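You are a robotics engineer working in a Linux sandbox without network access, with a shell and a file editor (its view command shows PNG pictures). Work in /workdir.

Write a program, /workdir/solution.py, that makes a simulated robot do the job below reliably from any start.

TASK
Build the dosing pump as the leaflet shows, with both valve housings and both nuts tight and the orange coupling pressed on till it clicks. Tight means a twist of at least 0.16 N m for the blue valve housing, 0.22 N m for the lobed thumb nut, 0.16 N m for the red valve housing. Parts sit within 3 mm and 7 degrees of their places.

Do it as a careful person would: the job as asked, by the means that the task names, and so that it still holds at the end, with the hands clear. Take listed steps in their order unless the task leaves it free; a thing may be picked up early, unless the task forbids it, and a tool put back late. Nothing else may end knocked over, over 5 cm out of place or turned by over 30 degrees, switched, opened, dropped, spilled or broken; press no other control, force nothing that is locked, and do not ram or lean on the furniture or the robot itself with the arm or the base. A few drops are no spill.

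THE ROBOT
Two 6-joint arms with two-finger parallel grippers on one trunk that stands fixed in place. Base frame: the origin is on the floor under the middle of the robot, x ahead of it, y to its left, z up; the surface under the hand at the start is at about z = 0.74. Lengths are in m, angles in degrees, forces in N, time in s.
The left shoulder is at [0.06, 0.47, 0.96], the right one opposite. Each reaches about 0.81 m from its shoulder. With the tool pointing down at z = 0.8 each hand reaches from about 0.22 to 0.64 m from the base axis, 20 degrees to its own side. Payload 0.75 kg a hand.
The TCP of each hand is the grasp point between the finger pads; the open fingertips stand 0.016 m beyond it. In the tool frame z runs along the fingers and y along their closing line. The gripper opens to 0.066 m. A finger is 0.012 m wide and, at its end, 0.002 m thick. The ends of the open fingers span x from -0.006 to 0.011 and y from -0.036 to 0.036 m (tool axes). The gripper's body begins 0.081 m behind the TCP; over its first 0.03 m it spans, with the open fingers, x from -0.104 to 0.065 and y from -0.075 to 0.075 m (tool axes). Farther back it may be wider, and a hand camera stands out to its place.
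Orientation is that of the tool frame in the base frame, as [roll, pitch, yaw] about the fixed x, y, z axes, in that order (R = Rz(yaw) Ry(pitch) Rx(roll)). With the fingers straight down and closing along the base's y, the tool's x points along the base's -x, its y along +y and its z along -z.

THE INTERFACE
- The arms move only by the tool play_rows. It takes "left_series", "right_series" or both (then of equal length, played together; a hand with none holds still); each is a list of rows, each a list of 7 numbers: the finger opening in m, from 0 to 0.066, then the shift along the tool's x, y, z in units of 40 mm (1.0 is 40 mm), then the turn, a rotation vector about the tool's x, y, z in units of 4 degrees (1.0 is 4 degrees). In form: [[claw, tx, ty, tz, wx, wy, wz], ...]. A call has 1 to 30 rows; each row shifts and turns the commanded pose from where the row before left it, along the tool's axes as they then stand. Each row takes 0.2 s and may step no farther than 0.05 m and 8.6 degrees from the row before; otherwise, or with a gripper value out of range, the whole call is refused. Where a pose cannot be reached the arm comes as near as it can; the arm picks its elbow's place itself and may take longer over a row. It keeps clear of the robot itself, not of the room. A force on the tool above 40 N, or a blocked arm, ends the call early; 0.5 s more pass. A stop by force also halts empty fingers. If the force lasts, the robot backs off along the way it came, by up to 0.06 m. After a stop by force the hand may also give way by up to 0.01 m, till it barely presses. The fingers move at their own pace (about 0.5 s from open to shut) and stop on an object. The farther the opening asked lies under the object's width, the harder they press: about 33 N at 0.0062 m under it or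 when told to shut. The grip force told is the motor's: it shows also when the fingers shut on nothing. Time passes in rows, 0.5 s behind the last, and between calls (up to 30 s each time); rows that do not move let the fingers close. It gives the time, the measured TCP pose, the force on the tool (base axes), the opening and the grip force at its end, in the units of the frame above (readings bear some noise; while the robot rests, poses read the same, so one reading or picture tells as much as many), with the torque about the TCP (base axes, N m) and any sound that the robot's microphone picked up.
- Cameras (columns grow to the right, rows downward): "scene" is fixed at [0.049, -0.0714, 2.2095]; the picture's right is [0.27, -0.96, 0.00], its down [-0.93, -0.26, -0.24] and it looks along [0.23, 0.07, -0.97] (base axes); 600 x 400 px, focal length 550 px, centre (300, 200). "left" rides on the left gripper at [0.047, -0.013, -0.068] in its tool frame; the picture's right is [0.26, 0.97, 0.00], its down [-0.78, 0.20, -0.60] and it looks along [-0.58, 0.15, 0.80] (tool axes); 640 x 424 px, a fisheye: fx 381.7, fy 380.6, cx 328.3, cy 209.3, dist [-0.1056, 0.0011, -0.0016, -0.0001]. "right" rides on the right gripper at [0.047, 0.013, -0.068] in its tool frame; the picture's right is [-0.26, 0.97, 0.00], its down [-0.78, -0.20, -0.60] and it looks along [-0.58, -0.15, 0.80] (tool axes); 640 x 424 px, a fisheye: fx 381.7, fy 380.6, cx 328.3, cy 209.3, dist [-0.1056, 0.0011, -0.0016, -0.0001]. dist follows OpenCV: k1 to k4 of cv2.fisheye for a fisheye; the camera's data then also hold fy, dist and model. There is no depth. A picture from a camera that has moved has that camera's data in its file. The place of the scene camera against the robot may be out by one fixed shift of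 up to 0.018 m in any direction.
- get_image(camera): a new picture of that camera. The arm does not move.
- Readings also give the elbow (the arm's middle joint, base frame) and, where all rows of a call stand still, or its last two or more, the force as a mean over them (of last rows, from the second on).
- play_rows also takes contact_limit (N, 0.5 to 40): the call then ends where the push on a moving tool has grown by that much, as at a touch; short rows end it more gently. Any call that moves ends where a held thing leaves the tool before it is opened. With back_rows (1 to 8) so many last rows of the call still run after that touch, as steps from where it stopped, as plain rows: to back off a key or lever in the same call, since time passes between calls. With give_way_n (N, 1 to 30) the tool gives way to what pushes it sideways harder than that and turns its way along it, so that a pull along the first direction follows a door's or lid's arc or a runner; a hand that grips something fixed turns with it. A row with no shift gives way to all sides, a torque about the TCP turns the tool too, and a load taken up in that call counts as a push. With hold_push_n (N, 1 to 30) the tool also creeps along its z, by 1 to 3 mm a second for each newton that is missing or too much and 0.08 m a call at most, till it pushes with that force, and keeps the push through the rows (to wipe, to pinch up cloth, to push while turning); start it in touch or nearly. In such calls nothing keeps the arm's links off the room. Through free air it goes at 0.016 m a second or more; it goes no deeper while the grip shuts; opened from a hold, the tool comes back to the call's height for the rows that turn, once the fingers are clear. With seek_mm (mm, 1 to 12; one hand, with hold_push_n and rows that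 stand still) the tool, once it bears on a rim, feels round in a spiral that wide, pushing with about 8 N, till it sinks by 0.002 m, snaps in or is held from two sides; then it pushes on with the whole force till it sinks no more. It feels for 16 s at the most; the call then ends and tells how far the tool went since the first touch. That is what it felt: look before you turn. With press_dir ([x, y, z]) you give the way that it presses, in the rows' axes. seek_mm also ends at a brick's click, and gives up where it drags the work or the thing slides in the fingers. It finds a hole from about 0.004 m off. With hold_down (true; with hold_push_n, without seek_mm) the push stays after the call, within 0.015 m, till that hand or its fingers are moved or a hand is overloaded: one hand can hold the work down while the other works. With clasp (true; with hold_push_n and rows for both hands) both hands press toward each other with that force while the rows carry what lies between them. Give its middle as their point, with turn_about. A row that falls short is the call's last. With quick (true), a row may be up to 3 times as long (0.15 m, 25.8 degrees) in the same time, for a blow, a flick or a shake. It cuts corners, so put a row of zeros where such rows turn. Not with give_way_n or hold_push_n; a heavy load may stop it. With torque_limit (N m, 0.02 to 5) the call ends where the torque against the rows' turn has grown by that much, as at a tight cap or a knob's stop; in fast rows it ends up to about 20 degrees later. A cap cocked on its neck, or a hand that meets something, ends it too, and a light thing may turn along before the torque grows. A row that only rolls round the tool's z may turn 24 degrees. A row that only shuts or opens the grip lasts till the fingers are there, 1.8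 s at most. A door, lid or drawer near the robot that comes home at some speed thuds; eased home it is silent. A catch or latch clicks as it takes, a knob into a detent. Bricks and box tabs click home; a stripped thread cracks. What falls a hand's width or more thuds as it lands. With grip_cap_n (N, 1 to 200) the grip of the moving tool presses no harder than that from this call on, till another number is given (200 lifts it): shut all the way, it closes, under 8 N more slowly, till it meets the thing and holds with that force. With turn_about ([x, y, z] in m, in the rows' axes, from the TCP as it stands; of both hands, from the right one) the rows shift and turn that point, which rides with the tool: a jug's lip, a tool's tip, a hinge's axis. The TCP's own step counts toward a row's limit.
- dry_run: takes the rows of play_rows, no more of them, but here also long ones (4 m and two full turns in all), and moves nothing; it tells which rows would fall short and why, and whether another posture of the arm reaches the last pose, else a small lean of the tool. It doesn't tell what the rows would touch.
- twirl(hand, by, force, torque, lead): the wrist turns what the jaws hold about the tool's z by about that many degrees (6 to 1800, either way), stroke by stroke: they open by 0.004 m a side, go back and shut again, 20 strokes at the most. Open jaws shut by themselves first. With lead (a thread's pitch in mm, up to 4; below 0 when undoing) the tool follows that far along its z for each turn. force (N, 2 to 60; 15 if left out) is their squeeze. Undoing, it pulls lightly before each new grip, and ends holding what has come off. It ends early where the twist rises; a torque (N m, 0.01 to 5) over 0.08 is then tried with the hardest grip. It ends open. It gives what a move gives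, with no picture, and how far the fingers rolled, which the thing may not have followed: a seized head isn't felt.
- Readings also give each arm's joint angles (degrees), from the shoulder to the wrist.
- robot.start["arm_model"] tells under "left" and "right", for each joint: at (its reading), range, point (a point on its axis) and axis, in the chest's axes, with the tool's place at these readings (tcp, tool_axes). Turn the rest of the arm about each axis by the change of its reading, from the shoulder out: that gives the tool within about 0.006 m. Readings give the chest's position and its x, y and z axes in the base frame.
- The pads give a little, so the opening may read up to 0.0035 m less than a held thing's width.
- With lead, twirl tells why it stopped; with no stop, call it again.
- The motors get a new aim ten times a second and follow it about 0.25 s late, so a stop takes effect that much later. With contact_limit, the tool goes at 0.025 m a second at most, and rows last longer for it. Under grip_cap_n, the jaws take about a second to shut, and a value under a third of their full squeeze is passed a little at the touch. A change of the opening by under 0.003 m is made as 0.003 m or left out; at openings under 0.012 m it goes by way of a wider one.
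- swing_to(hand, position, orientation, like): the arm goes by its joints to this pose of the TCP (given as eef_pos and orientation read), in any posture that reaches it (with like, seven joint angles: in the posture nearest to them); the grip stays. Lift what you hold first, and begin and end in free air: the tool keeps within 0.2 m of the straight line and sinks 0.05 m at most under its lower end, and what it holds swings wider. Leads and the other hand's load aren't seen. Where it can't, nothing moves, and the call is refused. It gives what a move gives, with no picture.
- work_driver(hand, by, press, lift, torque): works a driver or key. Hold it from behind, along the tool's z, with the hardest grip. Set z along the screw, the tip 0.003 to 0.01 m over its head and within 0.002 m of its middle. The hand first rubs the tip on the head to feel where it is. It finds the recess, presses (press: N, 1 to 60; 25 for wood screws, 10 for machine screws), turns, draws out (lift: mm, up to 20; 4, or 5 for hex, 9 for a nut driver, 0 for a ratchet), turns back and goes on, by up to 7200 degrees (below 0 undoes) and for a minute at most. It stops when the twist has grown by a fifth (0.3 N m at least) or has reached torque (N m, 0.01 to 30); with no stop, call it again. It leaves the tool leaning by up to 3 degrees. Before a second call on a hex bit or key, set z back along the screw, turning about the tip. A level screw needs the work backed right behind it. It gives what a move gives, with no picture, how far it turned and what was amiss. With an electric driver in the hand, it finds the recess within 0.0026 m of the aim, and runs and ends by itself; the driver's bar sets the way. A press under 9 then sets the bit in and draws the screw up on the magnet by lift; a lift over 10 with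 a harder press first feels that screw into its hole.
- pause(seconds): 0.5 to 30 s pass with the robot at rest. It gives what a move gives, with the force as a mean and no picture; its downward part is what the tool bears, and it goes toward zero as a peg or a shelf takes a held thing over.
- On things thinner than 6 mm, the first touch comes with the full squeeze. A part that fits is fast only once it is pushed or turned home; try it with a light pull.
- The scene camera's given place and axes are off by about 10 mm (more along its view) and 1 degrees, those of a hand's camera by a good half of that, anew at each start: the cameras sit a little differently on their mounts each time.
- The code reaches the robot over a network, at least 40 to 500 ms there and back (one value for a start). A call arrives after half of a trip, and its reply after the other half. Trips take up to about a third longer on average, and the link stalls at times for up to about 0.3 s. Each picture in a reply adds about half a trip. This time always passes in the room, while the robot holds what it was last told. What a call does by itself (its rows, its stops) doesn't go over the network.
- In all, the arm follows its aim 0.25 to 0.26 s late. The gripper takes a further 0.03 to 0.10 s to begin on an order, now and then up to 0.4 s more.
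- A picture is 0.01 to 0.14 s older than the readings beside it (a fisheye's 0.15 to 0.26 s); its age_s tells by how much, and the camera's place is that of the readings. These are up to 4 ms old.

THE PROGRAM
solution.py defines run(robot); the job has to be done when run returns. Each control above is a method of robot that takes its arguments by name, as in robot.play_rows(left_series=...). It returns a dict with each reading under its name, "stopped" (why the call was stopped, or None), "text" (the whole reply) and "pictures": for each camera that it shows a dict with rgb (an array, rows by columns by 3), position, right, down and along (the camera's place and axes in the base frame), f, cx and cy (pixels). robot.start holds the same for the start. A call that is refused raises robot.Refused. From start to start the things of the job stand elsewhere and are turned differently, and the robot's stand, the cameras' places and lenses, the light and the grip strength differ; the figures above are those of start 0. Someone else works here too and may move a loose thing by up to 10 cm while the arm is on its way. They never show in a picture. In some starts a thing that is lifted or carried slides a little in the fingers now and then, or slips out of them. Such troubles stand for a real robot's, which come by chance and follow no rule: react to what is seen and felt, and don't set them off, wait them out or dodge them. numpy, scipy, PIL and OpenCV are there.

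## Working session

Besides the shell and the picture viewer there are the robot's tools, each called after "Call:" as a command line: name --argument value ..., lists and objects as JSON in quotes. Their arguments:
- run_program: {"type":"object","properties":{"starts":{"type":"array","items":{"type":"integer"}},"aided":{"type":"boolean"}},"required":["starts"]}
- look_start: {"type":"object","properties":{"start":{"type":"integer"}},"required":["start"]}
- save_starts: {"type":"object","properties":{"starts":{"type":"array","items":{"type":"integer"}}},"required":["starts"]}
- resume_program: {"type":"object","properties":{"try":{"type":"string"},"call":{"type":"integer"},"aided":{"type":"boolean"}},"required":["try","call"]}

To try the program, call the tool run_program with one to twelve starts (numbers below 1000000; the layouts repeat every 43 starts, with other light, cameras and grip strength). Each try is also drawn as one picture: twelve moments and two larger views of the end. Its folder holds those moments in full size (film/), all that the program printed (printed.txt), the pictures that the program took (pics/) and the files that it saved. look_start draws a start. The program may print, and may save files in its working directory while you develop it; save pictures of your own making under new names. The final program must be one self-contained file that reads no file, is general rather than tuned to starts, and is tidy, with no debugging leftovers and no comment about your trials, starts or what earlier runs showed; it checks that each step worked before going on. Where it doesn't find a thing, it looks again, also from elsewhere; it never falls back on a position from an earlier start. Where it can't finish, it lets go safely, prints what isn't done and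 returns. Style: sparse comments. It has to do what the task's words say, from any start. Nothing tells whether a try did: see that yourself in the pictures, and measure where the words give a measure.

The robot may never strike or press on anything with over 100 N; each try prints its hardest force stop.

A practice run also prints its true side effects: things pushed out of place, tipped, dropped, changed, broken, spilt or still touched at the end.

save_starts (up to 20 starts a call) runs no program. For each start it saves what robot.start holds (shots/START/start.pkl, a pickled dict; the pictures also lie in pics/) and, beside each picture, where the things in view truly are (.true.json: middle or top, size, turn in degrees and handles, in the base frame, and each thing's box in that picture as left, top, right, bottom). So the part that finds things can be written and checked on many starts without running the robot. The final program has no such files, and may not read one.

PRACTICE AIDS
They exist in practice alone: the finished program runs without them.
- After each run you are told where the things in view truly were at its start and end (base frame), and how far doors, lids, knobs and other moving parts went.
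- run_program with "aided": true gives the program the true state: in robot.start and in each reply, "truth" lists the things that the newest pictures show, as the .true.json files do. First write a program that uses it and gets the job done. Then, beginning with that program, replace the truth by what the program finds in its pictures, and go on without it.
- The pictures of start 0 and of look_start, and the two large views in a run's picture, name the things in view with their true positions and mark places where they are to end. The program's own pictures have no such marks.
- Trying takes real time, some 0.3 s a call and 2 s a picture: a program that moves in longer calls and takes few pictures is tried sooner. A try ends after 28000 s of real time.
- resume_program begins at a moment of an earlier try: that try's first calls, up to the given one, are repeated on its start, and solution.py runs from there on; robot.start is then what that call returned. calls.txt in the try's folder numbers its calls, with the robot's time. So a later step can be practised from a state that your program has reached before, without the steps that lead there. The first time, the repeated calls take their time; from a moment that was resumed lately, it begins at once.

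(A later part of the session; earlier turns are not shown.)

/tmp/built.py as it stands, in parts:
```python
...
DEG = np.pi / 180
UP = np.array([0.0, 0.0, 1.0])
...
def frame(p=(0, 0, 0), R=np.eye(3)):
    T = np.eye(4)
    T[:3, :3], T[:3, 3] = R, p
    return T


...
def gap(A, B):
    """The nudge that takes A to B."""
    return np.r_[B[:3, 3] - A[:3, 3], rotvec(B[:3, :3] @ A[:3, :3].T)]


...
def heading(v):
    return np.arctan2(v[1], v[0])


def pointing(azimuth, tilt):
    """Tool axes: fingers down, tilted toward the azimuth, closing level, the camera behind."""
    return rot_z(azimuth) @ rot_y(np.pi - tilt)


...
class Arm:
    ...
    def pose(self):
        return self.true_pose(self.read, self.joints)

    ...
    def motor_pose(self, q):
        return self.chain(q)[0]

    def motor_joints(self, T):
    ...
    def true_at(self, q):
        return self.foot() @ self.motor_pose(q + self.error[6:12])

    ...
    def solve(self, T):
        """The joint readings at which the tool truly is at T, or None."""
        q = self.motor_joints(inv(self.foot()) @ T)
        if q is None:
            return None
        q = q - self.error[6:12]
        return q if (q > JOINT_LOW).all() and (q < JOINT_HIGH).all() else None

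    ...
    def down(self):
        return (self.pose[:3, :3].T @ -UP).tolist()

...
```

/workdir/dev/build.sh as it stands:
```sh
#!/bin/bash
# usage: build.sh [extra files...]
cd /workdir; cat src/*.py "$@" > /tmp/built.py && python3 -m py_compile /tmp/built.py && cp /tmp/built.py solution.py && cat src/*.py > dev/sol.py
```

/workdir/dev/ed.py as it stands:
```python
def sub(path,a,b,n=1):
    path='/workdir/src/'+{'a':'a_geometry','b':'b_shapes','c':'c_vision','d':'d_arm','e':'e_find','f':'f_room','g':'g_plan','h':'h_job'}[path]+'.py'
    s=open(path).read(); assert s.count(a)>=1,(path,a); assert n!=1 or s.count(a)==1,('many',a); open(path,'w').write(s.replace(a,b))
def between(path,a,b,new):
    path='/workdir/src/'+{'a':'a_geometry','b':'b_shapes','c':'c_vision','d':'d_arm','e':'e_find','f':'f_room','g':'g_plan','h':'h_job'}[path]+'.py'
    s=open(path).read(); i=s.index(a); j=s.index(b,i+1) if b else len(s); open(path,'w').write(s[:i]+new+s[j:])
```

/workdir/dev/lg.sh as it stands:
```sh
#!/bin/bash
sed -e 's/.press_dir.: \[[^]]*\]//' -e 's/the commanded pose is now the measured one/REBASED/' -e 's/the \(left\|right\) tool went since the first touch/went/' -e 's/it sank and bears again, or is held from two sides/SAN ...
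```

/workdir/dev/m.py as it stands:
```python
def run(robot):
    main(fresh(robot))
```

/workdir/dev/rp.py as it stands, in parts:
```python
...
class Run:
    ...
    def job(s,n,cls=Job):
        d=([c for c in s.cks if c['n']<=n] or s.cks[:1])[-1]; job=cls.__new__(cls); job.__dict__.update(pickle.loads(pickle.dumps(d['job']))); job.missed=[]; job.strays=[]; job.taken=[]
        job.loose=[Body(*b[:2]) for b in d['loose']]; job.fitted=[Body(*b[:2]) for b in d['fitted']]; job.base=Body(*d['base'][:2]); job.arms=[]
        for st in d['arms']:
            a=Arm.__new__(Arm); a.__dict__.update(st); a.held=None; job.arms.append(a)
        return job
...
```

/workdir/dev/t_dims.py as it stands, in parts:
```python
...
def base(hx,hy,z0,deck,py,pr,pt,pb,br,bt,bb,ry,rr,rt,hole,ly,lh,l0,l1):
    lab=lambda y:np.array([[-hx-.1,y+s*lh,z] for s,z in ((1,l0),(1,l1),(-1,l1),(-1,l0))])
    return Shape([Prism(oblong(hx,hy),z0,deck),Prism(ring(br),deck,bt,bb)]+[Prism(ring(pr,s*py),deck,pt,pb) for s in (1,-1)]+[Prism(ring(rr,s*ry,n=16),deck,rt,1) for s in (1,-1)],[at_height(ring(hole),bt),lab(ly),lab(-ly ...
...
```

```bash
cd /workdir/dev; cat > t_tmp.py <<'E'
from rp import *
for name in ['040_start13','039_start9','039_start8','039_start14','039_start19','039_start15']:
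    r=Run(name); job=r.job(10**5)
    for arm in job.arms:
        T=frame(job.base.pose[:3,3]+[0,0,215],pointing(heading(job.base.pose[:3,3]-arm.shoulder),15*DEG))
        q=arm.solve(T)
        if q is None: continue
        arm.joints=q; arm.read=arm.motor_pose(q); out=[]
        for d in (np.array(arm.down()),arm.read[:3,:3].T@-UP):
            q1=arm.motor_joints(arm.read@frame(60*d)); out.append(gap(T,arm.true_at(q1))[:3].round(1))
        print(name,arm.name,(arm.error[6:12]/DEG).round(1),*out)
E
python3 t_tmp.py; grep -h -A3 "approach .* off \[.*[67][0-9]\.[0-9]\]" ../runs/039_start{9,8,14,19,15}/log.txt | cut -c1-100
```

```text
040_start13 left [ 0.3 -0.4 -0.3 -3.5 -0.2 -0.8] [  3.5   2.9 -59.9] [  0.1  -0.4 -60. ]
040_start13 right [-0.2  0.1  0.1 -0.4  1.5  1.9] [  1.    1.2 -60. ] [ -0.3  -0.3 -60. ]
039_start9 right [-0.2 -0.1 -0.1  0.9  2.5  1.5] [  3.1   0.1 -60. ] [  0.1  -0.2 -60. ]
039_start14 right [-0.3  0.3 -0.3  1.2  0.   4.4] [  1.9  -1.9 -60. ] [  0.1  -0.1 -60. ]
039_start19 left [ 0.  -0.2 -0.1 -1.6 -2.8  0.3] [ -0.    3.4 -59.9] [  0.   -0.2 -60. ]
039_start19 right [-0.2 -0.3 -0.2 -0.2  0.3  0.2] [  0.    0.3 -60. ] [ -0.2   0.4 -60. ]
039_start15 right [-0.5  0.2  0.1  2.8 -1.5  4.5] [  2.7  -4.3 -59.8] [  0.6  -0.6 -60. ]
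 821   approach True 4 off [-0.2 -0.3 72.8] tilt [-0.  -0.1  0.2] F [0.5 1.6 1.9] t 1156.3
 822   press off [ 1.  -0.1 35.5] tilt [ 0.  -0.1  0.2] F [-0.8 -0.1  1.2] t 1160.2
 823   press off [3.1 0.8 3.6] tilt [ 0.  -0.2 -0.1] F [0.3 0.8 2.2] t 1163.8
 824   press off [ 3.6  1.1 -0.7] tilt [ 0.1 -0.4 -0.1] F [-0.1  1.3 12.8] t 1165.5
--
 780   approach True 4 off [-0.7 -1.1 68.5] tilt [-0.9  0.3  0.1] F [-2.9 -2.7 -1.5] t 1104.4
 781   press off [ 0.8  1.5 26.3] tilt [-0.5 -0.1  0.3] F [0.5 0.9 1.4] t 1108.2
 782   press off [2.8 4.  1.2] tilt [ 0.1 -0.5  0.3] F [2.1 1.1 9. ] t 1111.2
 783   hold 11.1 n 218 support 0.70 -> 0.70 [ 0.1  0.7 -0.3] [-0.   0.2 -0. ] est lean 0.5 foot [487
--
 807   approach True 5 off [ 0.4 -0.1 71.9] tilt [-0.2  0.1  0. ] F [0.7 1.5 1.8] t 1143.4
 808   press off [-0.5  0.3 23.2] tilt [-0.   0.1  0. ] F [0.7 1.6 2.2] t 1147.2
 809   press off [0.1 1.6 1. ] tilt [ 0.2 -0.1 -0. ] F [ 0.6 -1.3  6.3] t 1150.0
 810   hold 22.8 n 295 support 0.75 -> 0.75 [-0.   0.9 -0. ] [-0.   0.1  0. ] est lean 0.1 foot [485
--
 749   approach True 7 off [-0.9 -0.7 70.3] tilt [-0.3  0.4 -0. ] F [-2.2 -1.3 -3.2] t 1176.8
 750   press off [ 2.6  1.6 38. ] tilt [ 0.8 -0.8 -0. ] F [2.9 3.3 0.9] t 1180.8
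 751   press off [ 5.8  1.5 -3.3] tilt [ 1.3 -1.3 -0.3] F [1.1 0.9 3. ] t 1184.8
 752   hold 22.4 n 294 support 0.74 -> 0.74 [-0. -0.  0.] [-0. -0.  0.] est lean 1.9 foot [486.2 -50
--
 661   approach True 4 off [-1.  -0.2 70.4] tilt [-0.7  0.1  0.2] F [-4.7  6.8 -3.5] t 1253.2
 662   press off [ 0.2  2.1 24.2] tilt [-0.6 -0.1  0.4] F [-0.1 -0.1  1.4] t 1257.5
 663   press off [ 2.2 -1.3  0.3] tilt [-1.6 -0.5  0.5] F [-0.4 -3.4  8. ] t 1260.8
 664   hold 11.2 n 197 support 0.74 -> 0.89 [ 2.1  0.1 -5.8] [0.  2.2 0. ] est lean 0.8 foot [385.4 
--
 684   approach True 4 off [-0.2 -0.  70.6] tilt [-0.5  0.6 -0. ] F [ 8.3 10.   1.2] t 1121.8
 685   press off [ 0.9 -1.4 28.6] tilt [-0.1  0.3 -0.4] F [7.1 8.5 0.2] t 1125.8
 686   press off [3.3 0.6 6.3] tilt [ 0.8 -0.3 -0.7] F [0.9 3.2 1. ] t 1129.2
 687   press off [6.8 4.  0.4] tilt [ 1.7 -1.  -0.8] F [ 2.1  5.4 12.1] t 1131.1
--
 713   approach True 5 off [ 0.2 -0.2 70.8] tilt [ 0.1 -0.   0.1] F [3.1 4.9 2. ] t 1164.2
 714   press off [ 1.5 -1.4 30.3] tilt [ 0.6 -0.4 -0.3] F [1.6 2.9 2.3] t 1168.2
 715   press off [ 1.9 -1.6  8.1] tilt [ 0.8 -0.5 -0.5] F [1.7 2.1 2.6] t 1172.0
 716   press off [ 1.9 -1.9  4. ] tilt [ 0.8 -0.5 -0.5] F [1.  2.9 2.7] t 1173.9
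```

```bash
cd /workdir/dev; cat > e_tmp.py <<'E'
from ed import *
sub('d','''        return (self.pose[:3, :3].T @ -UP).tolist()''','''        """Straight down in the axes of the commanded pose."""
        return (self.motor_pose(self.joints + self.lag)[:3, :3].T @ -UP).tolist()''')
E
python3 e_tmp.py; cd ..; echo $(( $(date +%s)+150*60 )) > dev/deadline; dev/build.sh dev/wrap.py dev/m.py
```

```text
(no output)
```

Call:
run_program --starts '[50,51,53,54,57,58,59,60,61,62,47,45]' --aided true

```text
start 50: the program ran to its end; ended at 2545 s after 1488 calls; force stops 3, the hardest at 42 N; side effects: none; picture: runs/041_start50/film.png
truly, at the start (base frame, m): valve seat middle [0.314, 0.424, 0.75], turned -123.0 degrees; valve ball middle [0.492, 0.406, 0.748], turned -3.0 degrees; ball cage middle [0.295, 0.006, 0.751], turned -88.0 degrees; brass spacer middle [0.518, -0.362, 0.745], turned -75.0 degrees; valve seat middle [0.395, 0.033, 0.75], turned -69.0 degrees; valve ball middle [0.57, -0.007, 0.748], turned 75.0 degrees; ball cage middle [0.381, 0.167, 0.751], turned 108.0 degrees; brass spacer middle [0.432, -0.177, 0.745], turned 156.0 degrees; barrel seal middle [0.635, 0.118, 0.744], turned -74.0 degrees; pump barrel middle [0.437, 0.397, 0.777], turned -22.0 degrees; pump piston middle [0.402, -0.04, 0.805], turned -163.0 degrees; rod gland middle [0.568, -0.485, 0.757], turned -155.0 degrees; pump yoke middle [0.324, -0.285, 0.745], turned -112.0 degrees; stroke sleeve middle [0.518, -0.25, 0.751], turned 80.0 degrees; blue valve housing middle [0.587, 0.413, 0.765], turned 101.0 degrees; lobed thumb nut middle [0.362, -0.161, 0.752], turned 48.0 degrees
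truly, at the end (base frame, m): brass spacer middle [0.457, 0.026, 0.873], turned 155.0 degrees; barrel seal middle [0.456, -0.023, 0.772], turned -95.0 degrees; pump barrel middle [0.456, -0.022, 0.813], turned -48.0 degrees; pump piston middle [0.455, -0.022, 0.847], turned -160.0 degrees; rod gland middle [0.455, -0.022, 0.859], turned -86.0 degrees; pump yoke middle [0.455, -0.022, 0.863], turned 88.0 degrees; blue valve housing middle [0.459, 0.079, 0.794], turned 79.0 degrees; lobed thumb nut middle [0.457, 0.025, 0.89], turned -80.0 degrees; red valve housing middle [0.453, -0.125, 0.803], turned -86.0 degrees; rod coupling middle [0.455, -0.023, 0.915], turned -112.0 degrees
The pump is built.

start 51: the program ran to its end; ended at 2121 s after 1447 calls; force stops 0; side effects: none; picture: runs/041_start51/film.png
truly, at the start (base frame, m): valve seat middle [0.346, 0.186, 0.75], turned 133.0 degrees; valve ball middle [0.419, 0.109, 0.748], turned 97.0 degrees; ball cage middle [0.709, 0.269, 0.751], turned -106.0 degrees; brass spacer middle [0.443, -0.422, 0.745], turned 43.0 degrees; valve seat middle [0.633, 0.378, 0.75], turned 2.0 degrees; valve ball middle [0.49, 0.371, 0.748], turned 58.0 degrees; ball cage middle [0.404, 0.361, 0.751], turned 39.0 degrees; brass spacer middle [0.543, 0.097, 0.745], turned 83.0 degrees; barrel seal middle [0.522, 0.205, 0.744], turned 165.0 degrees; pump barrel middle [0.491, 0.477, 0.777], turned 176.0 degrees; pump piston middle [0.423, -0.517, 0.805], turned 88.0 degrees; rod gland middle [0.527, -0.431, 0.757], turned -129.0 degrees; pump yoke middle [0.388, -0.215, 0.745], turned -45.0 degrees; stroke sleeve middle [0.313, -0.454, 0.751], turned -139.0 degrees; blue valve housing middle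 [0.308, 0.284, 0.765], turned -139.0 degrees; lobed thumb nut middle [0.589, -0.352, 0.752], turned -72.0 degrees
truly, at the end (base frame, m): brass spacer middle [0.475, -0.049, 0.874], turned 122.0 degrees; brass spacer middle [0.478, 0.047, 0.873], turned 165.0 degrees; barrel seal middle [0.476, -0.001, 0.772], turned -59.0 degrees; pump barrel middle [0.476, -0.001, 0.813], turned 79.0 degrees; pump piston middle [0.476, -0.001, 0.847], turned -115.0 degrees; rod gland middle [0.476, -0.001, 0.859], turned -2.0 degrees; pump yoke middle [0.476, -0.001, 0.863], turned -91.0 degrees; stroke sleeve middle [0.313, -0.454, 0.751], turned -139.0 degrees; blue valve housing middle [0.479, 0.1, 0.794], turned -150.0 degrees; lobed thumb nut middle [0.476, -0.049, 0.891], turned 46.0 degrees; red valve housing middle [0.474, -0.103, 0.803], turned -107.0 degrees; lobed thumb nut middle [0.478, 0.047, 0.89], turned -137.0 degrees; rod coupling middle [0.608, -0.157, 0.752], turned 146.0 degrees
Stopped: the fingers did not get round the nut. Not done: nut, sleeve, coupling

start 53: the program ran to its end; ended at 1595 s after 1052 calls; force stops 0; side effects: none; picture: runs/041_start53/film.png
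truly, at the start (base frame, m): valve seat middle [0.459, 0.249, 0.75], turned 143.0 degrees; valve ball middle [0.389, -0.094, 0.748], turned -108.0 degrees; ball cage middle [0.298, -0.107, 0.751], turned 40.0 degrees; brass spacer middle [0.583, -0.389, 0.745], turned 60.0 degrees; valve seat middle [0.579, -0.214, 0.75], turned 144.0 degrees; valve ball middle [0.344, -0.149, 0.748], turned -159.0 degrees; ball cage middle [0.691, 0.115, 0.751], turned -32.0 degrees; brass spacer middle [0.565, -0.604, 0.745], turned 106.0 degrees; barrel seal middle [0.446, 0.34, 0.744], turned -167.0 degrees; pump barrel middle [0.554, 0.172, 0.777], turned 150.0 degrees; pump piston middle [0.361, -0.206, 0.805], turned 150.0 degrees; rod gland middle [0.64, -0.451, 0.757], turned -57.0 degrees; pump yoke middle [0.448, -0.468, 0.745], turned 96.0 degrees; stroke sleeve middle [0.567, 0.018, 0.751], turned -171.0 degrees; blue valve housing middle [0.364, 0.213, 0.765], turned -74.0 degrees; lobed thumb nut middle [0.526, -0.273, 0.752], turned -117.0 degrees
truly, at the end (base frame, m): brass spacer middle [0.583, -0.389, 0.745], turned 60.0 degrees; brass spacer middle [0.565, -0.604, 0.745], turned 106.0 degrees; barrel seal middle [0.439, -0.113, 0.761], turned 57.0 degrees; pump barrel middle [0.412, 0.012, 0.774], turned 128.0 degrees; pump piston middle [0.361, -0.206, 0.805], turned 150.0 degrees; rod gland middle [0.64, -0.451, 0.757], turned -57.0 degrees; pump yoke middle [0.448, -0.468, 0.745], turned 96.0 degrees; stroke sleeve middle [0.567, 0.018, 0.751], turned -171.0 degrees; blue valve housing middle [0.48, 0.001, 0.794], turned -158.0 degrees; lobed thumb nut middle [0.526, -0.273, 0.752], turned -117.0 degrees; red valve housing middle [0.476, -0.203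, 0.803], turned 112.0 degrees; lobed thumb nut middle [0.449, -0.297, 0.752], turned -86.0 degrees; rod coupling middle [0.525, -0.425, 0.752], turned -166.0 degrees
Stopped: the barrel is no longer there. Not done: barrel, piston, gland, yoke, spacer, nut, sleeve, coupling

start 54: the program ran to its end; ended at 2093 s after 1431 calls; force stops 0; side effects: none; picture: runs/041_start54/film.png
truly, at the start (base frame, m): valve seat middle [0.339, 0.026, 0.75], turned 86.0 degrees; valve ball middle [0.439, 0.392, 0.748], turned -36.0 degrees; ball cage middle [0.492, 0.318, 0.751], turned -147.0 degrees; brass spacer middle [0.507, -0.022, 0.745], turned -55.0 degrees; valve seat middle [0.282, 0.136, 0.75], turned -147.0 degrees; valve ball middle [0.445, 0.228, 0.748], turned -156.0 degrees; ball cage middle [0.31, 0.233, 0.751], turned -62.0 degrees; brass spacer middle [0.537, 0.127, 0.745], turned 47.0 degrees; barrel seal middle [0.549, 0.541, 0.744], turned 107.0 degrees; pump barrel middle [0.342, 0.1, 0.777], turned -169.0 degrees; pump piston middle [0.531, -0.239, 0.805], turned 103.0 degrees; rod gland middle [0.281, -0.027, 0.757], turned 25.0 degrees; pump yoke middle [0.326, -0.254, 0.745], turned -171.0 degrees; stroke sleeve middle [0.335, -0.14, 0.751], turned 31.0 degrees; blue valve housing middle [0.52, 0.418, 0.765], turned 97.0 degrees; lobed thumb nut middle [0.347, -0.364, 0.752], turned -31.0 degrees
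truly, at the end (base frame, m): brass spacer middle [0.426, 0.002, 0.874], turned -106.0 degrees; brass spacer middle [0.428, 0.097, 0.873], turned 176.0 degrees; barrel seal middle [0.427, 0.049, 0.772], turned -139.0 degrees; pump barrel middle [0.427, 0.049, 0.813], turned 146.0 degrees; pump piston middle [0.427, 0.049, 0.847], turned 141.0 degrees; rod gland middle [0.427, 0.049, 0.859], turned 16.0 degrees; pump yoke middle [0.428, 0.049, 0.863], turned 89.0 degrees; stroke sleeve middle [0.427, 0.049, 0.887], turned 16.0 degrees; blue valve housing middle [0.429, 0.151, 0.794], turned -34.0 degrees; lobed thumb nut middle [0.426, 0.001, 0.891], turned -66.0 degrees; red valve housing middle [0.425, -0.053, 0.803], turned 107.0 degrees; lobed thumb nut middle [0.428, 0.097, 0.89], turned -87.0 degrees; rod coupling middle [0.427, 0.05, 0.915], turned 51.0 degrees; ball rest middle [0.395, 0.275, 0.744], turned -90.0 degrees
The pump is built.

start 57: the program ran to its end; ended at 715 s after 380 calls; force stops 0; side effects: none; picture: runs/041_start57/film.png
truly, at the start (base frame, m): valve seat middle [0.368, 0.028, 0.75], turned -32.0 degrees; valve ball middle [0.605, -0.017, 0.748], turned 136.0 degrees; ball cage middle [0.302, -0.086, 0.751], turned 35.0 degrees; brass spacer middle [0.544, -0.151, 0.745], turned -35.0 degrees; valve seat middle [0.523, 0.333, 0.75], turned 45.0 degrees; valve ball middle [0.359, 0.155, 0.748], turned -83.0 degrees; ball cage middle [0.575, 0.085, 0.751], turned 159.0 degrees; brass spacer middle [0.701, -0.298, 0.745], turned -31.0 degrees; barrel seal middle [0.361, 0.226, 0.744], turned -122.0 degrees; pump barrel middle [0.458, 0.296, 0.777], turned 139.0 degrees; pump piston middle [0.493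, -0.304, 0.805], turned -35.0 degrees; rod gland middle [0.416, -0.493, 0.757], turned -57.0 degrees; pump yoke middle [0.379, -0.294, 0.745], turned -112.0 degrees; stroke sleeve middle [0.492, -0.367, 0.751], turned -47.0 degrees; blue valve housing middle [0.646, 0.165, 0.765], turned -101.0 degrees; lobed thumb nut middle [0.409, -0.165, 0.752], turned -79.0 degrees
truly, at the end (base frame, m): valve seat middle [0.48, -0.152, 0.783], turned -49.0 degrees; valve ball middle [0.48, -0.152, 0.796], turned 84.0 degrees; ball cage middle [0.48, -0.152, 0.801], turned -1.0 degrees; brass spacer middle [0.544, -0.151, 0.745], turned -35.0 degrees; brass spacer middle [0.701, -0.298, 0.745], turned -31.0 degrees; barrel seal middle [0.361, 0.226, 0.744], turned -122.0 degrees; pump piston middle [0.493, -0.304, 0.805], turned -35.0 degrees; rod gland middle [0.416, -0.493, 0.757], turned -57.0 degrees; pump yoke middle [0.379, -0.294, 0.745], turned -112.0 degrees; stroke sleeve middle [0.492, -0.367, 0.751], turned -47.0 degrees; blue valve housing middle [0.484, 0.052, 0.796], turned -126.0 degrees; lobed thumb nut middle [0.402, -0.092, 0.752], turned -80.0 degrees; red valve housing middle [0.548, 0.194, 0.761], turned -2.0 degrees; lobed thumb nut middle [0.496, -0.475, 0.752], turned 91.0 degrees; rod coupling middle [0.395, -0.433, 0.752], turned -43.0 degrees; pump block middle [0.482, -0.05, 0.814], turned -91.0 degrees
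Stopped: no way to get at the blue housing. Not done: blue housing, red housing, seal, barrel, piston, gland, yoke, spacer, nut, sleeve, coupling

start 58: the program ran to its end; ended at 2635 s after 1577 calls; force stops 2, the hardest at 48 N; side effects: none; picture: runs/041_start58/film.png
truly, at the start (base frame, m): valve seat middle [0.275, 0.245, 0.75], turned 142.0 degrees; valve ball middle [0.453, 0.128, 0.748], turned 17.0 degrees; ball cage middle [0.356, 0.274, 0.751], turned -175.0 degrees; brass spacer middle [0.318, -0.478, 0.745], turned 150.0 degrees; valve seat middle [0.6, 0.034, 0.75], turned -102.0 degrees; valve ball middle [0.484, -0.2, 0.748], turned -90.0 degrees; ball cage middle [0.345, 0.335, 0.751], turned -158.0 degrees; brass spacer middle [0.412, -0.251, 0.745], turned 5.0 degrees; barrel seal middle [0.556, 0.179, 0.744], turned -131.0 degrees; pump barrel middle [0.61, 0.364, 0.777], turned -93.0 degrees; pump piston middle [0.324, -0.316, 0.805], turned -179.0 degrees; rod gland middle [0.576, -0.383, 0.757], turned 75.0 degrees; pump yoke middle [0.272, -0.199, 0.745], turned -105.0 degrees; stroke sleeve middle [0.349, -0.396, 0.751], turned -123.0 degrees; blue valve housing middle [0.328, 0.08, 0.765], turned -94.0 degrees; lobed thumb nut middle [0.311, -0.081, 0.752], turned -96.0 degrees
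truly, at the end (base frame, m): barrel seal middle [0.43, -0.051, 0.772], turned -50.0 degrees; pump barrel middle [0.43, -0.051, 0.813], turned -152.0 degrees; pump piston middle [0.43, -0.052, 0.847], turned -163.0 degrees; rod gland middle [0.43, -0.052, 0.859], turned 134.0 degrees; pump yoke middle [0.429, -0.052, 0.863], turned -92.0 degrees; blue valve housing middle [0.431, 0.051, 0.794], turned -79.0 degrees; lobed thumb nut middle [0.43, -0.003, 0.89], turned 40.0 degrees; red valve housing middle [0.428, -0.153, 0.803], turned -28.0 degrees; lobed thumb nut middle [0.429, -0.099, 0.892], turned 95.0 degrees; rod coupling middle [0.43, -0.052, 0.915], turned 123.0 degrees
The pump is built.

start 59: the program ran to its end; ended at 1877 s after 1018 calls; force stops 0; side effects: none; picture: runs/041_start59/film.png
truly, at the start (base frame, m): valve seat middle [0.247, 0.068, 0.75], turned -54.0 degrees; valve ball middle [0.311, -0.039, 0.748], turned 22.0 degrees; ball cage middle [0.312, -0.152, 0.751], turned 72.0 degrees; brass spacer middle [0.244, -0.074, 0.745], turned -143.0 degrees; valve seat middle [0.605, 0.208, 0.75], turned 64.0 degrees; valve ball middle [0.304, 0.285, 0.748], turned 139.0 degrees; ball cage middle [0.518, 0.149, 0.751], turned 104.0 degrees; brass spacer middle [0.476, -0.396, 0.745], turned -101.0 degrees; barrel seal middle [0.519, -0.009, 0.744], turned -32.0 degrees; pump barrel middle [0.487, 0.28, 0.777], turned 106.0 degrees; pump piston middle [0.27, -0.626, 0.805], turned 124.0 degrees; rod gland middle [0.412, -0.356, 0.757], turned -138.0 degrees; pump yoke middle [0.328, -0.371, 0.745], turned 93.0 degrees; stroke sleeve middle [0.253, -0.202, 0.751], turned 149.0 degrees; blue valve housing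 middle [0.303, 0.195, 0.765], turned 163.0 degrees; lobed thumb nut middle [0.606, -0.144, 0.752], turned -75.0 degrees
truly, at the end (base frame, m): brass spacer middle [0.431, -0.198, 0.873], turned 85.0 degrees; brass spacer middle [0.431, -0.102, 0.873], turned -56.0 degrees; barrel seal middle [0.431, -0.15, 0.772], turned 16.0 degrees; pump barrel middle [0.431, -0.15, 0.813], turned -72.0 degrees; pump piston middle [0.431, -0.15, 0.847], turned -162.0 degrees; rod gland middle [0.432, -0.15, 0.859], turned -99.0 degrees; pump yoke middle [0.431, -0.15, 0.863], turned 90.0 degrees; stroke sleeve middle [0.243, -0.211, 0.751], turned 156.0 degrees; blue valve housing middle [0.431, -0.048, 0.794], turned 79.0 degrees; lobed thumb nut middle [0.431, -0.198, 0.892], turned 16.0 degrees; red valve housing middle [0.431, -0.252, 0.803], turned -25.0 degrees; lobed thumb nut middle [0.479, -0.127, 0.752], turned 18.0 degrees; rod coupling middle [0.548, -0.454, 0.752], turned -61.0 degrees
Stopped: no way to bring the nut to its place. Not done: nut, sleeve, coupling

start 60: the program ran to its end; ended at 2406 s after 1552 calls; force stops 0; side effects: none; picture: runs/041_start60/film.png
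truly, at the start (base frame, m): valve seat middle [0.315, 0.214, 0.75], turned -32.0 degrees; valve ball middle [0.566, 0.146, 0.748], turned -71.0 degrees; ball cage middle [0.542, 0.399, 0.751], turned -11.0 degrees; brass spacer middle [0.451, -0.367, 0.745], turned 148.0 degrees; valve seat middle [0.379, 0.554, 0.75], turned -122.0 degrees; valve ball middle [0.385, 0.489, 0.748], turned 111.0 degrees; ball cage middle [0.618, 0.408, 0.751], turned 52.0 degrees; brass spacer middle [0.397, -0.055, 0.745], turned -155.0 degrees; barrel seal middle [0.382, 0.124, 0.744], turned 51.0 degrees; pump barrel middle [0.629, 0.238, 0.777], turned -1.0 degrees; pump piston middle [0.426, -0.311, 0.805], turned 55.0 degrees; rod gland middle [0.61, 0.052, 0.757], turned -116.0 degrees; pump yoke middle [0.526, -0.223, 0.745], turned -138.0 degrees; stroke sleeve middle [0.353, -0.224, 0.751], turned 85.0 degrees; blue valve housing middle [0.342, 0.271, 0.765], turned -101.0 degrees; lobed thumb nut middle [0.652, -0.209, 0.752], turned -82.0 degrees
truly, at the end (base frame, m): brass spacer middle [0.474, -0.001, 0.873], turned 67.0 degrees; brass spacer middle [0.478, 0.095, 0.874], turned 151.0 degrees; barrel seal middle [0.476, 0.048, 0.772], turned -1.0 degrees; pump barrel middle [0.476, 0.048, 0.813], turned -38.0 degrees; rod gland middle [0.477, 0.048, 0.859], turned -68.0 degrees; pump yoke middle [0.477, 0.048, 0.863], turned -92.0 degrees; stroke sleeve middle [0.477, 0.048, 0.887], turned 36.0 degrees; blue valve housing middle [0.48, 0.15, 0.794], turned -110.0 degrees; lobed thumb nut middle [0.474, 0.0, 0.89], turned 155.0 degrees; red valve housing middle [0.472, -0.054, 0.803], turned -102.0 degrees; lobed thumb nut middle [0.478, 0.096, 0.892], turned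 119.0 degrees; rod coupling middle [0.476, 0.048, 0.915], turned -96.0 degrees; ball rest middle [0.445, 0.275, 0.744], turned -90.0 degrees
The pump is built.

start 61: the program ran to its end; ended at 2487 s after 1314 calls; force stops 0; side effects: none; picture: runs/041_start61/film.png
truly, at the start (base frame, m): valve seat middle [0.427, 0.419, 0.75], turned -13.0 degrees; valve ball middle [0.361, 0.081, 0.748], turned -82.0 degrees; ball cage middle [0.244, -0.03, 0.751], turned -41.0 degrees; brass spacer middle [0.437, -0.254, 0.745], turned 90.0 degrees; valve seat middle [0.532, 0.085, 0.75], turned -87.0 degrees; valve ball middle [0.305, 0.265, 0.748], turned -104.0 degrees; ball cage middle [0.514, 0.222, 0.751], turned 117.0 degrees; brass spacer middle [0.591, -0.218, 0.745], turned -29.0 degrees; barrel seal middle [0.365, 0.394, 0.744], turned -37.0 degrees; pump barrel middle [0.27, 0.351, 0.777], turned 42.0 degrees; pump piston middle [0.256, 0.158, 0.805], turned 147.0 degrees; rod gland middle [0.602, 0.057, 0.757], turned -63.0 degrees; pump yoke middle [0.338, -0.461, 0.745], turned 17.0 degrees; stroke sleeve middle [0.511, 0.139, 0.751], turned -65.0 degrees; blue valve housing middle [0.578, 0.304, 0.765], turned -150.0 degrees; lobed thumb nut middle [0.292, 0.046, 0.752], turned 160.0 degrees
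truly, at the end (base frame, m): brass spacer middle [0.43, 0.097, 0.874], turned -116.0 degrees; brass spacer middle [0.427, 0.001, 0.873], turned 21.0 degrees; barrel seal middle [0.429, 0.05, 0.772], turned 100.0 degrees; pump barrel middle [0.428, 0.049, 0.813], turned -9.0 degrees; pump piston middle [0.428, 0.049, 0.847], turned 158.0 degrees; rod gland middle [0.428, 0.049, 0.859], turned -100.0 degrees; pump yoke middle [0.429, 0.05, 0.863], turned -92.0 degrees; stroke sleeve middle [0.428, 0.049, 0.887], turned -18.0 degrees; blue valve housing middle [0.431, 0.151, 0.794], turned -168.0 degrees; lobed thumb nut middle [0.43, 0.097, 0.891], turned -8.0 degrees; red valve housing middle [0.425, -0.053, 0.803], turned -53.0 degrees; lobed thumb nut middle [0.427, 0.001, 0.89], turned -157.0 degrees; rod coupling middle [0.428, 0.049, 0.915], turned -17.0 degrees; ball rest middle [0.395, 0.275, 0.744], turned -90.0 degrees
The pump is built.

start 62: the program ran to its end; ended at 2010 s after 1401 calls; force stops 0; side effects: none; picture: runs/041_start62/film.png
truly, at the start (base frame, m): valve seat middle [0.376, 0.374, 0.75], turned 39.0 degrees; valve ball middle [0.447, -0.008, 0.748], turned -56.0 degrees; ball cage middle [0.467, 0.262, 0.751], turned 88.0 degrees; brass spacer middle [0.547, -0.249, 0.745], turned -95.0 degrees; valve seat middle [0.46, 0.195, 0.75], turned 41.0 degrees; valve ball middle [0.555, 0.091, 0.748], turned -118.0 degrees; ball cage middle [0.355, 0.319, 0.751], turned 117.0 degrees; brass spacer middle [0.385, -0.506, 0.745], turned -78.0 degrees; barrel seal middle [0.595, 0.348, 0.744], turned -129.0 degrees; pump barrel middle [0.247, 0.07, 0.777], turned -99.0 degrees; pump piston middle [0.458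, 0.056, 0.805], turned 52.0 degrees; rod gland middle [0.287, -0.038, 0.757], turned 23.0 degrees; pump yoke middle [0.394, -0.284, 0.745], turned 165.0 degrees; stroke sleeve middle [0.207, -0.11, 0.751], turned -33.0 degrees; blue valve housing middle [0.219, 0.368, 0.765], turned 10.0 degrees; lobed thumb nut middle [0.28, -0.302, 0.752], turned 88.0 degrees
truly, at the end (base frame, m): brass spacer middle [0.374, -0.004, 0.873], turned -54.0 degrees; brass spacer middle [0.375, -0.1, 0.874], turned -16.0 degrees; barrel seal middle [0.375, -0.052, 0.772], turned -35.0 degrees; pump barrel middle [0.375, -0.052, 0.813], turned -89.0 degrees; pump piston middle [0.374, -0.052, 0.847], turned 44.0 degrees; rod gland middle [0.375, -0.052, 0.859], turned 80.0 degrees; pump yoke middle [0.374, -0.053, 0.863], turned -90.0 degrees; stroke sleeve middle [0.375, -0.052, 0.887], turned -139.0 degrees; blue valve housing middle [0.373, 0.05, 0.794], turned 136.0 degrees; lobed thumb nut middle [0.375, -0.1, 0.891], turned -84.0 degrees; red valve housing middle [0.376, -0.154, 0.803], turned 142.0 degrees; lobed thumb nut middle [0.374, -0.004, 0.89], turned -54.0 degrees; rod coupling middle [0.374, -0.052, 0.914], turned -179.0 degrees
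The pump is built.

start 47: the program ran to its end; ended at 2004 s after 1399 calls; force stops 0; side effects: none; picture: runs/041_start47/film.png
truly, at the start (base frame, m): valve seat middle [0.586, 0.367, 0.75], turned -140.0 degrees; valve ball middle [0.567, 0.092, 0.748], turned -174.0 degrees; ball cage middle [0.402, 0.003, 0.751], turned -36.0 degrees; brass spacer middle [0.418, -0.36, 0.745], turned -75.0 degrees; valve seat middle [0.506, 0.229, 0.75], turned 93.0 degrees; valve ball middle [0.278, 0.159, 0.748], turned -85.0 degrees; ball cage middle [0.438, 0.445, 0.751], turned 6.0 degrees; brass spacer middle [0.437, -0.467, 0.745], turned 32.0 degrees; barrel seal middle [0.615, 0.246, 0.744], turned -37.0 degrees; pump barrel middle [0.309, 0.432, 0.777], turned 22.0 degrees; pump piston middle [0.545, -0.154, 0.805], turned 10.0 degrees; rod gland middle [0.573, -0.247, 0.757], turned 96.0 degrees; pump yoke middle [0.314, -0.336, 0.745], turned 66.0 degrees; stroke sleeve middle [0.543, -0.469, 0.751], turned -159.0 degrees; blue valve housing middle [0.336, 0.049, 0.765], turned -8.0 degrees; lobed thumb nut middle [0.331, -0.221, 0.752], turned 180.0 degrees
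truly, at the end (base frame, m): brass spacer middle [0.477, -0.049, 0.874], turned -1.0 degrees; brass spacer middle [0.479, 0.047, 0.873], turned 156.0 degrees; barrel seal middle [0.478, -0.001, 0.772], turned 81.0 degrees; pump barrel middle [0.478, -0.001, 0.813], turned 131.0 degrees; pump piston middle [0.478, -0.001, 0.847], turned 32.0 degrees; rod gland middle [0.478, -0.001, 0.859], turned 120.0 degrees; pump yoke middle [0.478, -0.001, 0.863], turned -91.0 degrees; stroke sleeve middle [0.543, -0.469, 0.751], turned -159.0 degrees; blue valve housing middle [0.479, 0.101, 0.794], turned 50.0 degrees; lobed thumb nut middle [0.479, 0.047, 0.89], turned 126.0 degrees; red valve housing middle [0.477, -0.103, 0.803], turned -45.0 degrees; lobed thumb nut middle [0.478, -0.049, 0.891], turned -177.0 degrees; rod coupling middle [0.406, -0.063, 0.752], turned 24.0 degrees
Stopped: a turn is out of reach. Not done: nut, sleeve, coupling

start 45: the program ran to its end; ended at 800 s after 555 calls; force stops 0; side effects: none; picture: runs/041_start45/film.png
truly, at the start (base frame, m): valve seat middle [0.538, 0.331, 0.75], turned 175.0 degrees; valve ball middle [0.391, 0.139, 0.748], turned -33.0 degrees; ball cage middle [0.24, 0.278, 0.751], turned 66.0 degrees; brass spacer middle [0.434, -0.212, 0.745], turned 47.0 degrees; valve seat middle [0.311, 0.288, 0.75], turned 179.0 degrees; valve ball middle [0.515, -0.033, 0.748], turned 49.0 degrees; ball cage middle [0.279, 0.183, 0.751], turned -10.0 degrees; brass spacer middle [0.55, -0.272, 0.745], turned -23.0 degrees; barrel seal middle [0.523, 0.104, 0.744], turned 59.0 degrees; pump barrel middle [0.432, 0.318, 0.777], turned -114.0 degrees; pump piston middle [0.479, 0.028,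 0.805], turned -12.0 degrees; rod gland middle [0.542, -0.154, 0.757], turned -88.0 degrees; pump yoke middle [0.257, -0.471, 0.745], turned 132.0 degrees; stroke sleeve middle [0.285, -0.046, 0.751], turned -24.0 degrees; blue valve housing middle [0.405, 0.392, 0.765], turned 70.0 degrees; lobed thumb nut middle [0.246, -0.102, 0.752], turned -11.0 degrees
truly, at the end (base frame, m): valve seat middle [0.379, -0.152, 0.783], turned 161.0 degrees; brass spacer middle [0.434, -0.212, 0.745], turned 47.0 degrees; valve ball middle [0.291, -0.292, 0.748], turned 61.0 degrees; ball cage middle [0.38, -0.152, 0.801], turned 71.0 degrees; brass spacer middle [0.55, -0.272, 0.745], turned -23.0 degrees; barrel seal middle [0.523, 0.104, 0.744], turned 59.0 degrees; pump barrel middle [0.432, 0.318, 0.777], turned -114.0 degrees; pump piston middle [0.479, 0.028, 0.805], turned -12.0 degrees; rod gland middle [0.542, -0.154, 0.757], turned -88.0 degrees; pump yoke middle [0.257, -0.471, 0.745], turned 132.0 degrees; stroke sleeve middle [0.285, -0.046, 0.751], turned -24.0 degrees; blue valve housing middle [0.376, 0.053, 0.794], turned 54.0 degrees; lobed thumb nut middle [0.246, -0.102, 0.752], turned -11.0 degrees; red valve housing middle [0.235, 0.133, 0.774], turned -11.0 degrees; lobed thumb nut middle [0.388, -0.285, 0.752], turned 173.0 degrees; rod coupling middle [0.281, -0.308, 0.752], turned -49.0 degrees
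Stopped: the red housing is no longer there. Not done: red housing, seal, barrel, piston, gland, yoke, spacer, nut, sleeve, coupling
```

```bash
cd /workdir; for s in 50 51 53 54 57 58 59 60 61 62 47 45; do echo "== $s"; dev/lg.sh 041_start$s 200 | grep -E "TROUBLE|STRAY|DRAG|heard|force" | grep -v "torque grew" | cut -c1-150| head -16; done
```

```text
== 50
  87 DRAG [-25. -25.   0.] right 33.0 [-26.3 -21.5  -0.4] [ 4.6  3.6 -1.2]
1042 TROUBLE the fingers did not get round the nut
1075 TROUBLE the fingers did not get round the nut
1180 TROUBLE the fingers did not get round the nut
1444     >> {} stop3: the force on the tool passed its limit at 42 N (the readings are from after the stop); REBASED
1447 TROUBLE the coupling does not click
1462     >> {} stop3: the force on the tool passed its limit at 40 N (the readings are from after the stop); REBASED
1465 TROUBLE the coupling does not click
1480     >> {} heard: snap | stop6: the force on the tool passed its limit at 40 N (the readings are from after the stop); REBASED
== 51
 916 TROUBLE the fingers did not get round the nut
1302 TROUBLE a turn is out of reach
1377 TROUBLE a turn is out of reach
1431 TROUBLE the fingers did not get round the nut
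1443 TROUBLE the fingers did not get round the nut
== 53
 713 TROUBLE the barrel is not in its place
 722 TROUBLE the barrel is no longer there
 735 TROUBLE the barrel is no longer there
 883 TROUBLE the barrel is no longer there
1048 TROUBLE the barrel is no longer there
== 54
1422     >> {} heard: snap
== 57
 373 TROUBLE a turn is out of reach
 373 TROUBLE no way to get at the blue housing
 373 TROUBLE no way to get at the blue housing
 373 TROUBLE no way to get at the blue housing
 373 TROUBLE no way to get at the blue housing
== 58
 981 TROUBLE the fingers did not get round the nut
1027 TROUBLE the fingers did not get round the nut
1209 TROUBLE a turn is out of reach
1547     >> {} stop3: the force on the tool passed its limit at 41 N (the readings are from after the stop); REBASED
1550 TROUBLE the coupling does not click
1569     >> {} heard: snap | stop5: the force on the tool passed its limit at 48 N (the readings are from after the stop); REBASED
== 59
 825     >> {} heard: thud
 834 TROUBLE the nut is not in its place
 897 TROUBLE the nut is not in its place
1014 TROUBLE no way to bring the nut to its place
1014 TROUBLE no way to bring the nut to its place
1014 TROUBLE no way to bring the nut to its place
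== 60
 739 TROUBLE the barrel is no longer there
1174 TROUBLE the fingers did not get round the nut
1544     >> {} heard: snap
== 61
1306     >> {} heard: snap
== 62
 456 TROUBLE the red housing has slid in the fingers
 950   STRAY nut [ 468. -407.  752.]
 950 TROUBLE the nut is no longer there
1393     >> {} heard: snap
== 47
 968 TROUBLE the fingers did not get round the nut
1203 TROUBLE a turn is out of reach
1298 TROUBLE a turn is out of reach
1333 TROUBLE a turn is out of reach
1391 TROUBLE a turn is out of reach
== 45
 235 TROUBLE the cage is no longer there
 469 TROUBLE the arm was stopped on its way
 519 TROUBLE the red housing is no longer there
 531 TROUBLE the red housing is no longer there
 541 TROUBLE the red housing is no longer there
 551 TROUBLE the red housing is no longer there
```

```bash
cd /workdir; dev/lg.sh 041_start51 170 | awk '$1>=880 && $1<=925 || $1>=1255 && $1<=1312 || $1>=1365'| grep -v "base support" | grep -v TRUTH | cut -c1-150
```

```text
 880   stroke 130 [-11.2 -12.4   4.8] [ 0.02 -0.11  0.07] 32.6
 891   approach 8 [ 0.5 -0.5  1.6 -0.9  0.9  0.5]
 893   stroke 140 [ -7.8 -11.6   5.1] [0.05 0.08 0.08] 32.6
 902   approach 5 [ 1.7  0.6  1.1 -0.8  0.9  0.2]
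 904   stroke 140 [-12.6 -14.2   5.1] [ 0.14 -0.04  0.06] 32.6
 912   approach 5 [ -0.4  -0.3 -22.1  -2.6   2.9   0.5]
 916   gauge nut support 0.32 [-0.2 -0.1  1.7] z 146.2 own 0.71
 916 TROUBLE the fingers did not get round the nut
 916 MOVE nut right cost 12.0 at [ 634. -260.  752.] to [484.  45. 887.]
 920   look nut support 0.63 patch 0.87 [0.3 0.7] tilt 29 [ 19.  44.  78.   8.  30. -11.]
 925   approach 6 [ 0.1  0.5  0.   0.3 -0.3 -0.1]
1255   tighten 77.9 [5.4 4.7 7.5] [-0.19  0.24  0.23] 32.6
1256   tighten 80.7 [ 0.2 -1.2  5.5] [0.05 0.14 0.25] 32.6
1257   tighten 83.5 [-1.3 -1.5  6.1] [0.04 0.08 0.26] 32.6
1258   tighten 86.3 [-2.5 -2.5  6.4] [0.12 0.   0.28] 32.6
1259   tighten 89.3 [-3.2 -2.7  5.5] [ 0.06 -0.02  0.24] 32.6
1260   tighten 92.1 [-2.1 -2.4  5.6] [0.   0.06 0.24] 32.6
1261   tighten 94.9 [-4.7 -3.8  3.5] [ 0.08 -0.13  0.26] 32.6
1262   tighten 97.8 [-2.8 -3.7  3.7] [-0.04  0.04  0.22] 32.6
1263   tighten 101.0 [-8.7 -8.5  0.2] [ 0.14 -0.09  0.2 ] 32.6
1264   tighten 103.8 [-5.9 -5.2  1.9] [-0.05 -0.11  0.24] 32.6
1265   tighten 106.6 [-6.7 -6.2  0.7] [-0.27 -0.03  0.19] 32.6
1266   tighten 109.2 [-6.7 -6.8  1.8] [-0.23 -0.05  0.22] 32.6
1272   approach 3 [-0.3  0.7  0.7  0.8 -1.6 -0.4]
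1275   tighten 4.0 [11.2 10.7  0.5] [-0.03  0.15  0.3 ] 32.6
1276   tighten 7.9 [9.5 8.1 0. ] [ 0.1  -0.18  0.26] 32.6
1277   tighten 11.9 [9.3 8.6 0.3] [ 0.04 -0.25  0.31] 32.6
1278   tighten 16.0 [10.4  9.1  0.6] [ 0.01 -0.15  0.26] 32.6
1279   tighten 19.8 [ 8.1  7.  -0.2] [ 0.06 -0.15  0.25] 32.6
1280   tighten 23.7 [8.8 7.7 0.8] [ 0.02 -0.05  0.28] 32.6
1281   tighten 27.6 [7.6 7.1 1.3] [0.   0.45 0.31] 32.6
1282   tighten 31.2 [-2.7 -2.7 -6.9] [ 0.14 -0.29  0.32] 32.6
1283   tighten 35.0 [-0.4 -0.4 -4.7] [ 0.25 -0.05  0.29] 32.6
1284   tighten 38.6 [10.5 10.2 -0.2] [-0.1   0.19  0.31] 32.6
1285   tighten 42.6 [11.1  9.7  0.9] [-0.02  0.43  0.28] 32.6
1286   tighten 46.4 [ 9.3  8.5 -0.2] [0.01 0.11 0.32] 32.6
1287   tighten 50.1 [ 0.2 -1.1 -6.6] [0.12 0.02 0.34] 32.6
1288   tighten 53.9 [4.8 4.3 0.1] [0.16 0.19 0.34] 32.6
1289   tighten 57.6 [10.3 10.1 -0.6] [0.07 0.22 0.31] 32.6
1290   tighten 61.3 [11.6  9.5  0.8] [0.28 0.42 0.37] 32.6
1291   tighten 64.9 [-2.7 -3.5 -7.9] [ 0.42 -0.03  0.33] 32.6
1292   tighten 68.9 [-5.8 -7.2  0.4] [0.38 0.06 0.33] 32.6
1293   tighten 72.8 [-6.8 -8.9  0.2] [0.41 0.05 0.31] 32.6
1294   tighten 76.6 [-6.4 -8.1  0. ] [0.51 0.09 0.34] 32.6
1295   tighten 80.5 [-7.  -9.2  0.5] [0.36 0.09 0.38] 32.6
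1296   tighten 84.5 [ -8.5 -10.2  -0.4] [0.44 0.08 0.36] 32.6
1297   tighten 88.2 [-6.2 -8.6 -0.8] [0.17 0.12 0.38] 32.6
1298   tighten 91.9 [-7.6 -7.4  0.3] [0.38 0.07 0.37] 32.6
1299   tighten 95.6 [ 0.4 -1.   2.1] [0.04 0.24 0.38] 32.6
1300   tighten 99.5 [1.1 0.7 3.4] [-0.04  0.28  0.34] 32.6
1301   tighten 103.3 [-8.2 -9.7 -0.6] [0.45 0.06 0.4 ] 32.6
1302   tighten 107.0 [-7.4 -7.9  0.5] [0.42 0.1  0.4 ] 32.6
1302 TROUBLE a turn is out of reach
1309   strokes left 14.4 19.9321836548811 130.0
1365   tighten 45.0 [-6.6 -9.7  2.2] [0.28 0.35 0.4 ] 32.6
1366   tighten 46.4 [-7.3 -8.8  1.4] [0.36 0.34 0.38] 32.6
1367   tighten 47.5 [-7.8 -9.3  1.4] [0.21 0.23 0.45] 32.6
1368   tighten 48.5 [-6.1 -7.2  1.5] [0.15 0.16 0.49] 32.6
1369   tighten 50.0 [-8.1 -8.8  0.7] [0.32 0.28 0.37] 32.6
1370   tighten 51.3 [-3.4 -5.3  3. ] [0.2  0.14 0.37] 32.6
1371   tighten 52.7 [-8.9 -9.2  1.5] [0.22 0.1  0.33] 32.6
1372   tighten 53.9 [-8.2 -9.7  1.7] [0.3  0.13 0.38] 32.6
1373   tighten 55.2 [-8.4 -9.4  2.2] [0.27 0.07 0.34] 32.6
1374   tighten 56.5 [ 5.3  2.3 13.1] [0.23 0.71 0.39] 32.6
1375   tighten 57.6 [ -7.9 -10.    0.7] [0.2  0.24 0.43] 32.6
1376   tighten 58.8 [ -7.2 -10.5   1.6] [0.49 0.38 0.43] 32.6
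1377   tighten 59.9 [-6.3 -8.7  1.1] [0.27 0.19 0.46] 32.9
1377 TROUBLE a turn is out of reach
1385   strokes left 14.4 19.883312442703442 130.0
1389   approach 4 [-0.1 -1.6 -2.7 -1.5 -1.6 -0.2]
1392   tighten 3.4 [ 10.5 -10.5  -0.4] [0.04 0.06 0.44] 32.6
1393   tighten 6.5 [  8.2 -10.1   0.4] [0.09 0.07 0.49] 32.6
1394   tighten 9.4 [ 11.1 -13.4  -0.4] [0.12 0.03 0.62] 32.6
1396   tight True after 2371
1399   gauge nut support 0.24 [-0.5 -0.6  4.6] z 143.9 own 0.85
1404   strokes right 7.2 104.9935922604432 119.99999999999999
1426   approach 21 [ -2.9  -0.7 -17.7   1.1  -0.8  -0.3]
1431   gauge nut support 0.25 [-0.1  0.4  5.8] z 145.3 own 0.81
1431 TROUBLE the fingers did not get round the nut
1435   strokes left 14.4 19.81034241411247 130.0
1439   approach 4 [-0.  -0.1 -9.7 -0.8 -1.1 -0.1]
1443   gauge nut support 0.24 [-0.1 -0.6  1.8] z 141.0 own 0.85
1443 TROUBLE the fingers did not get round the nut
```

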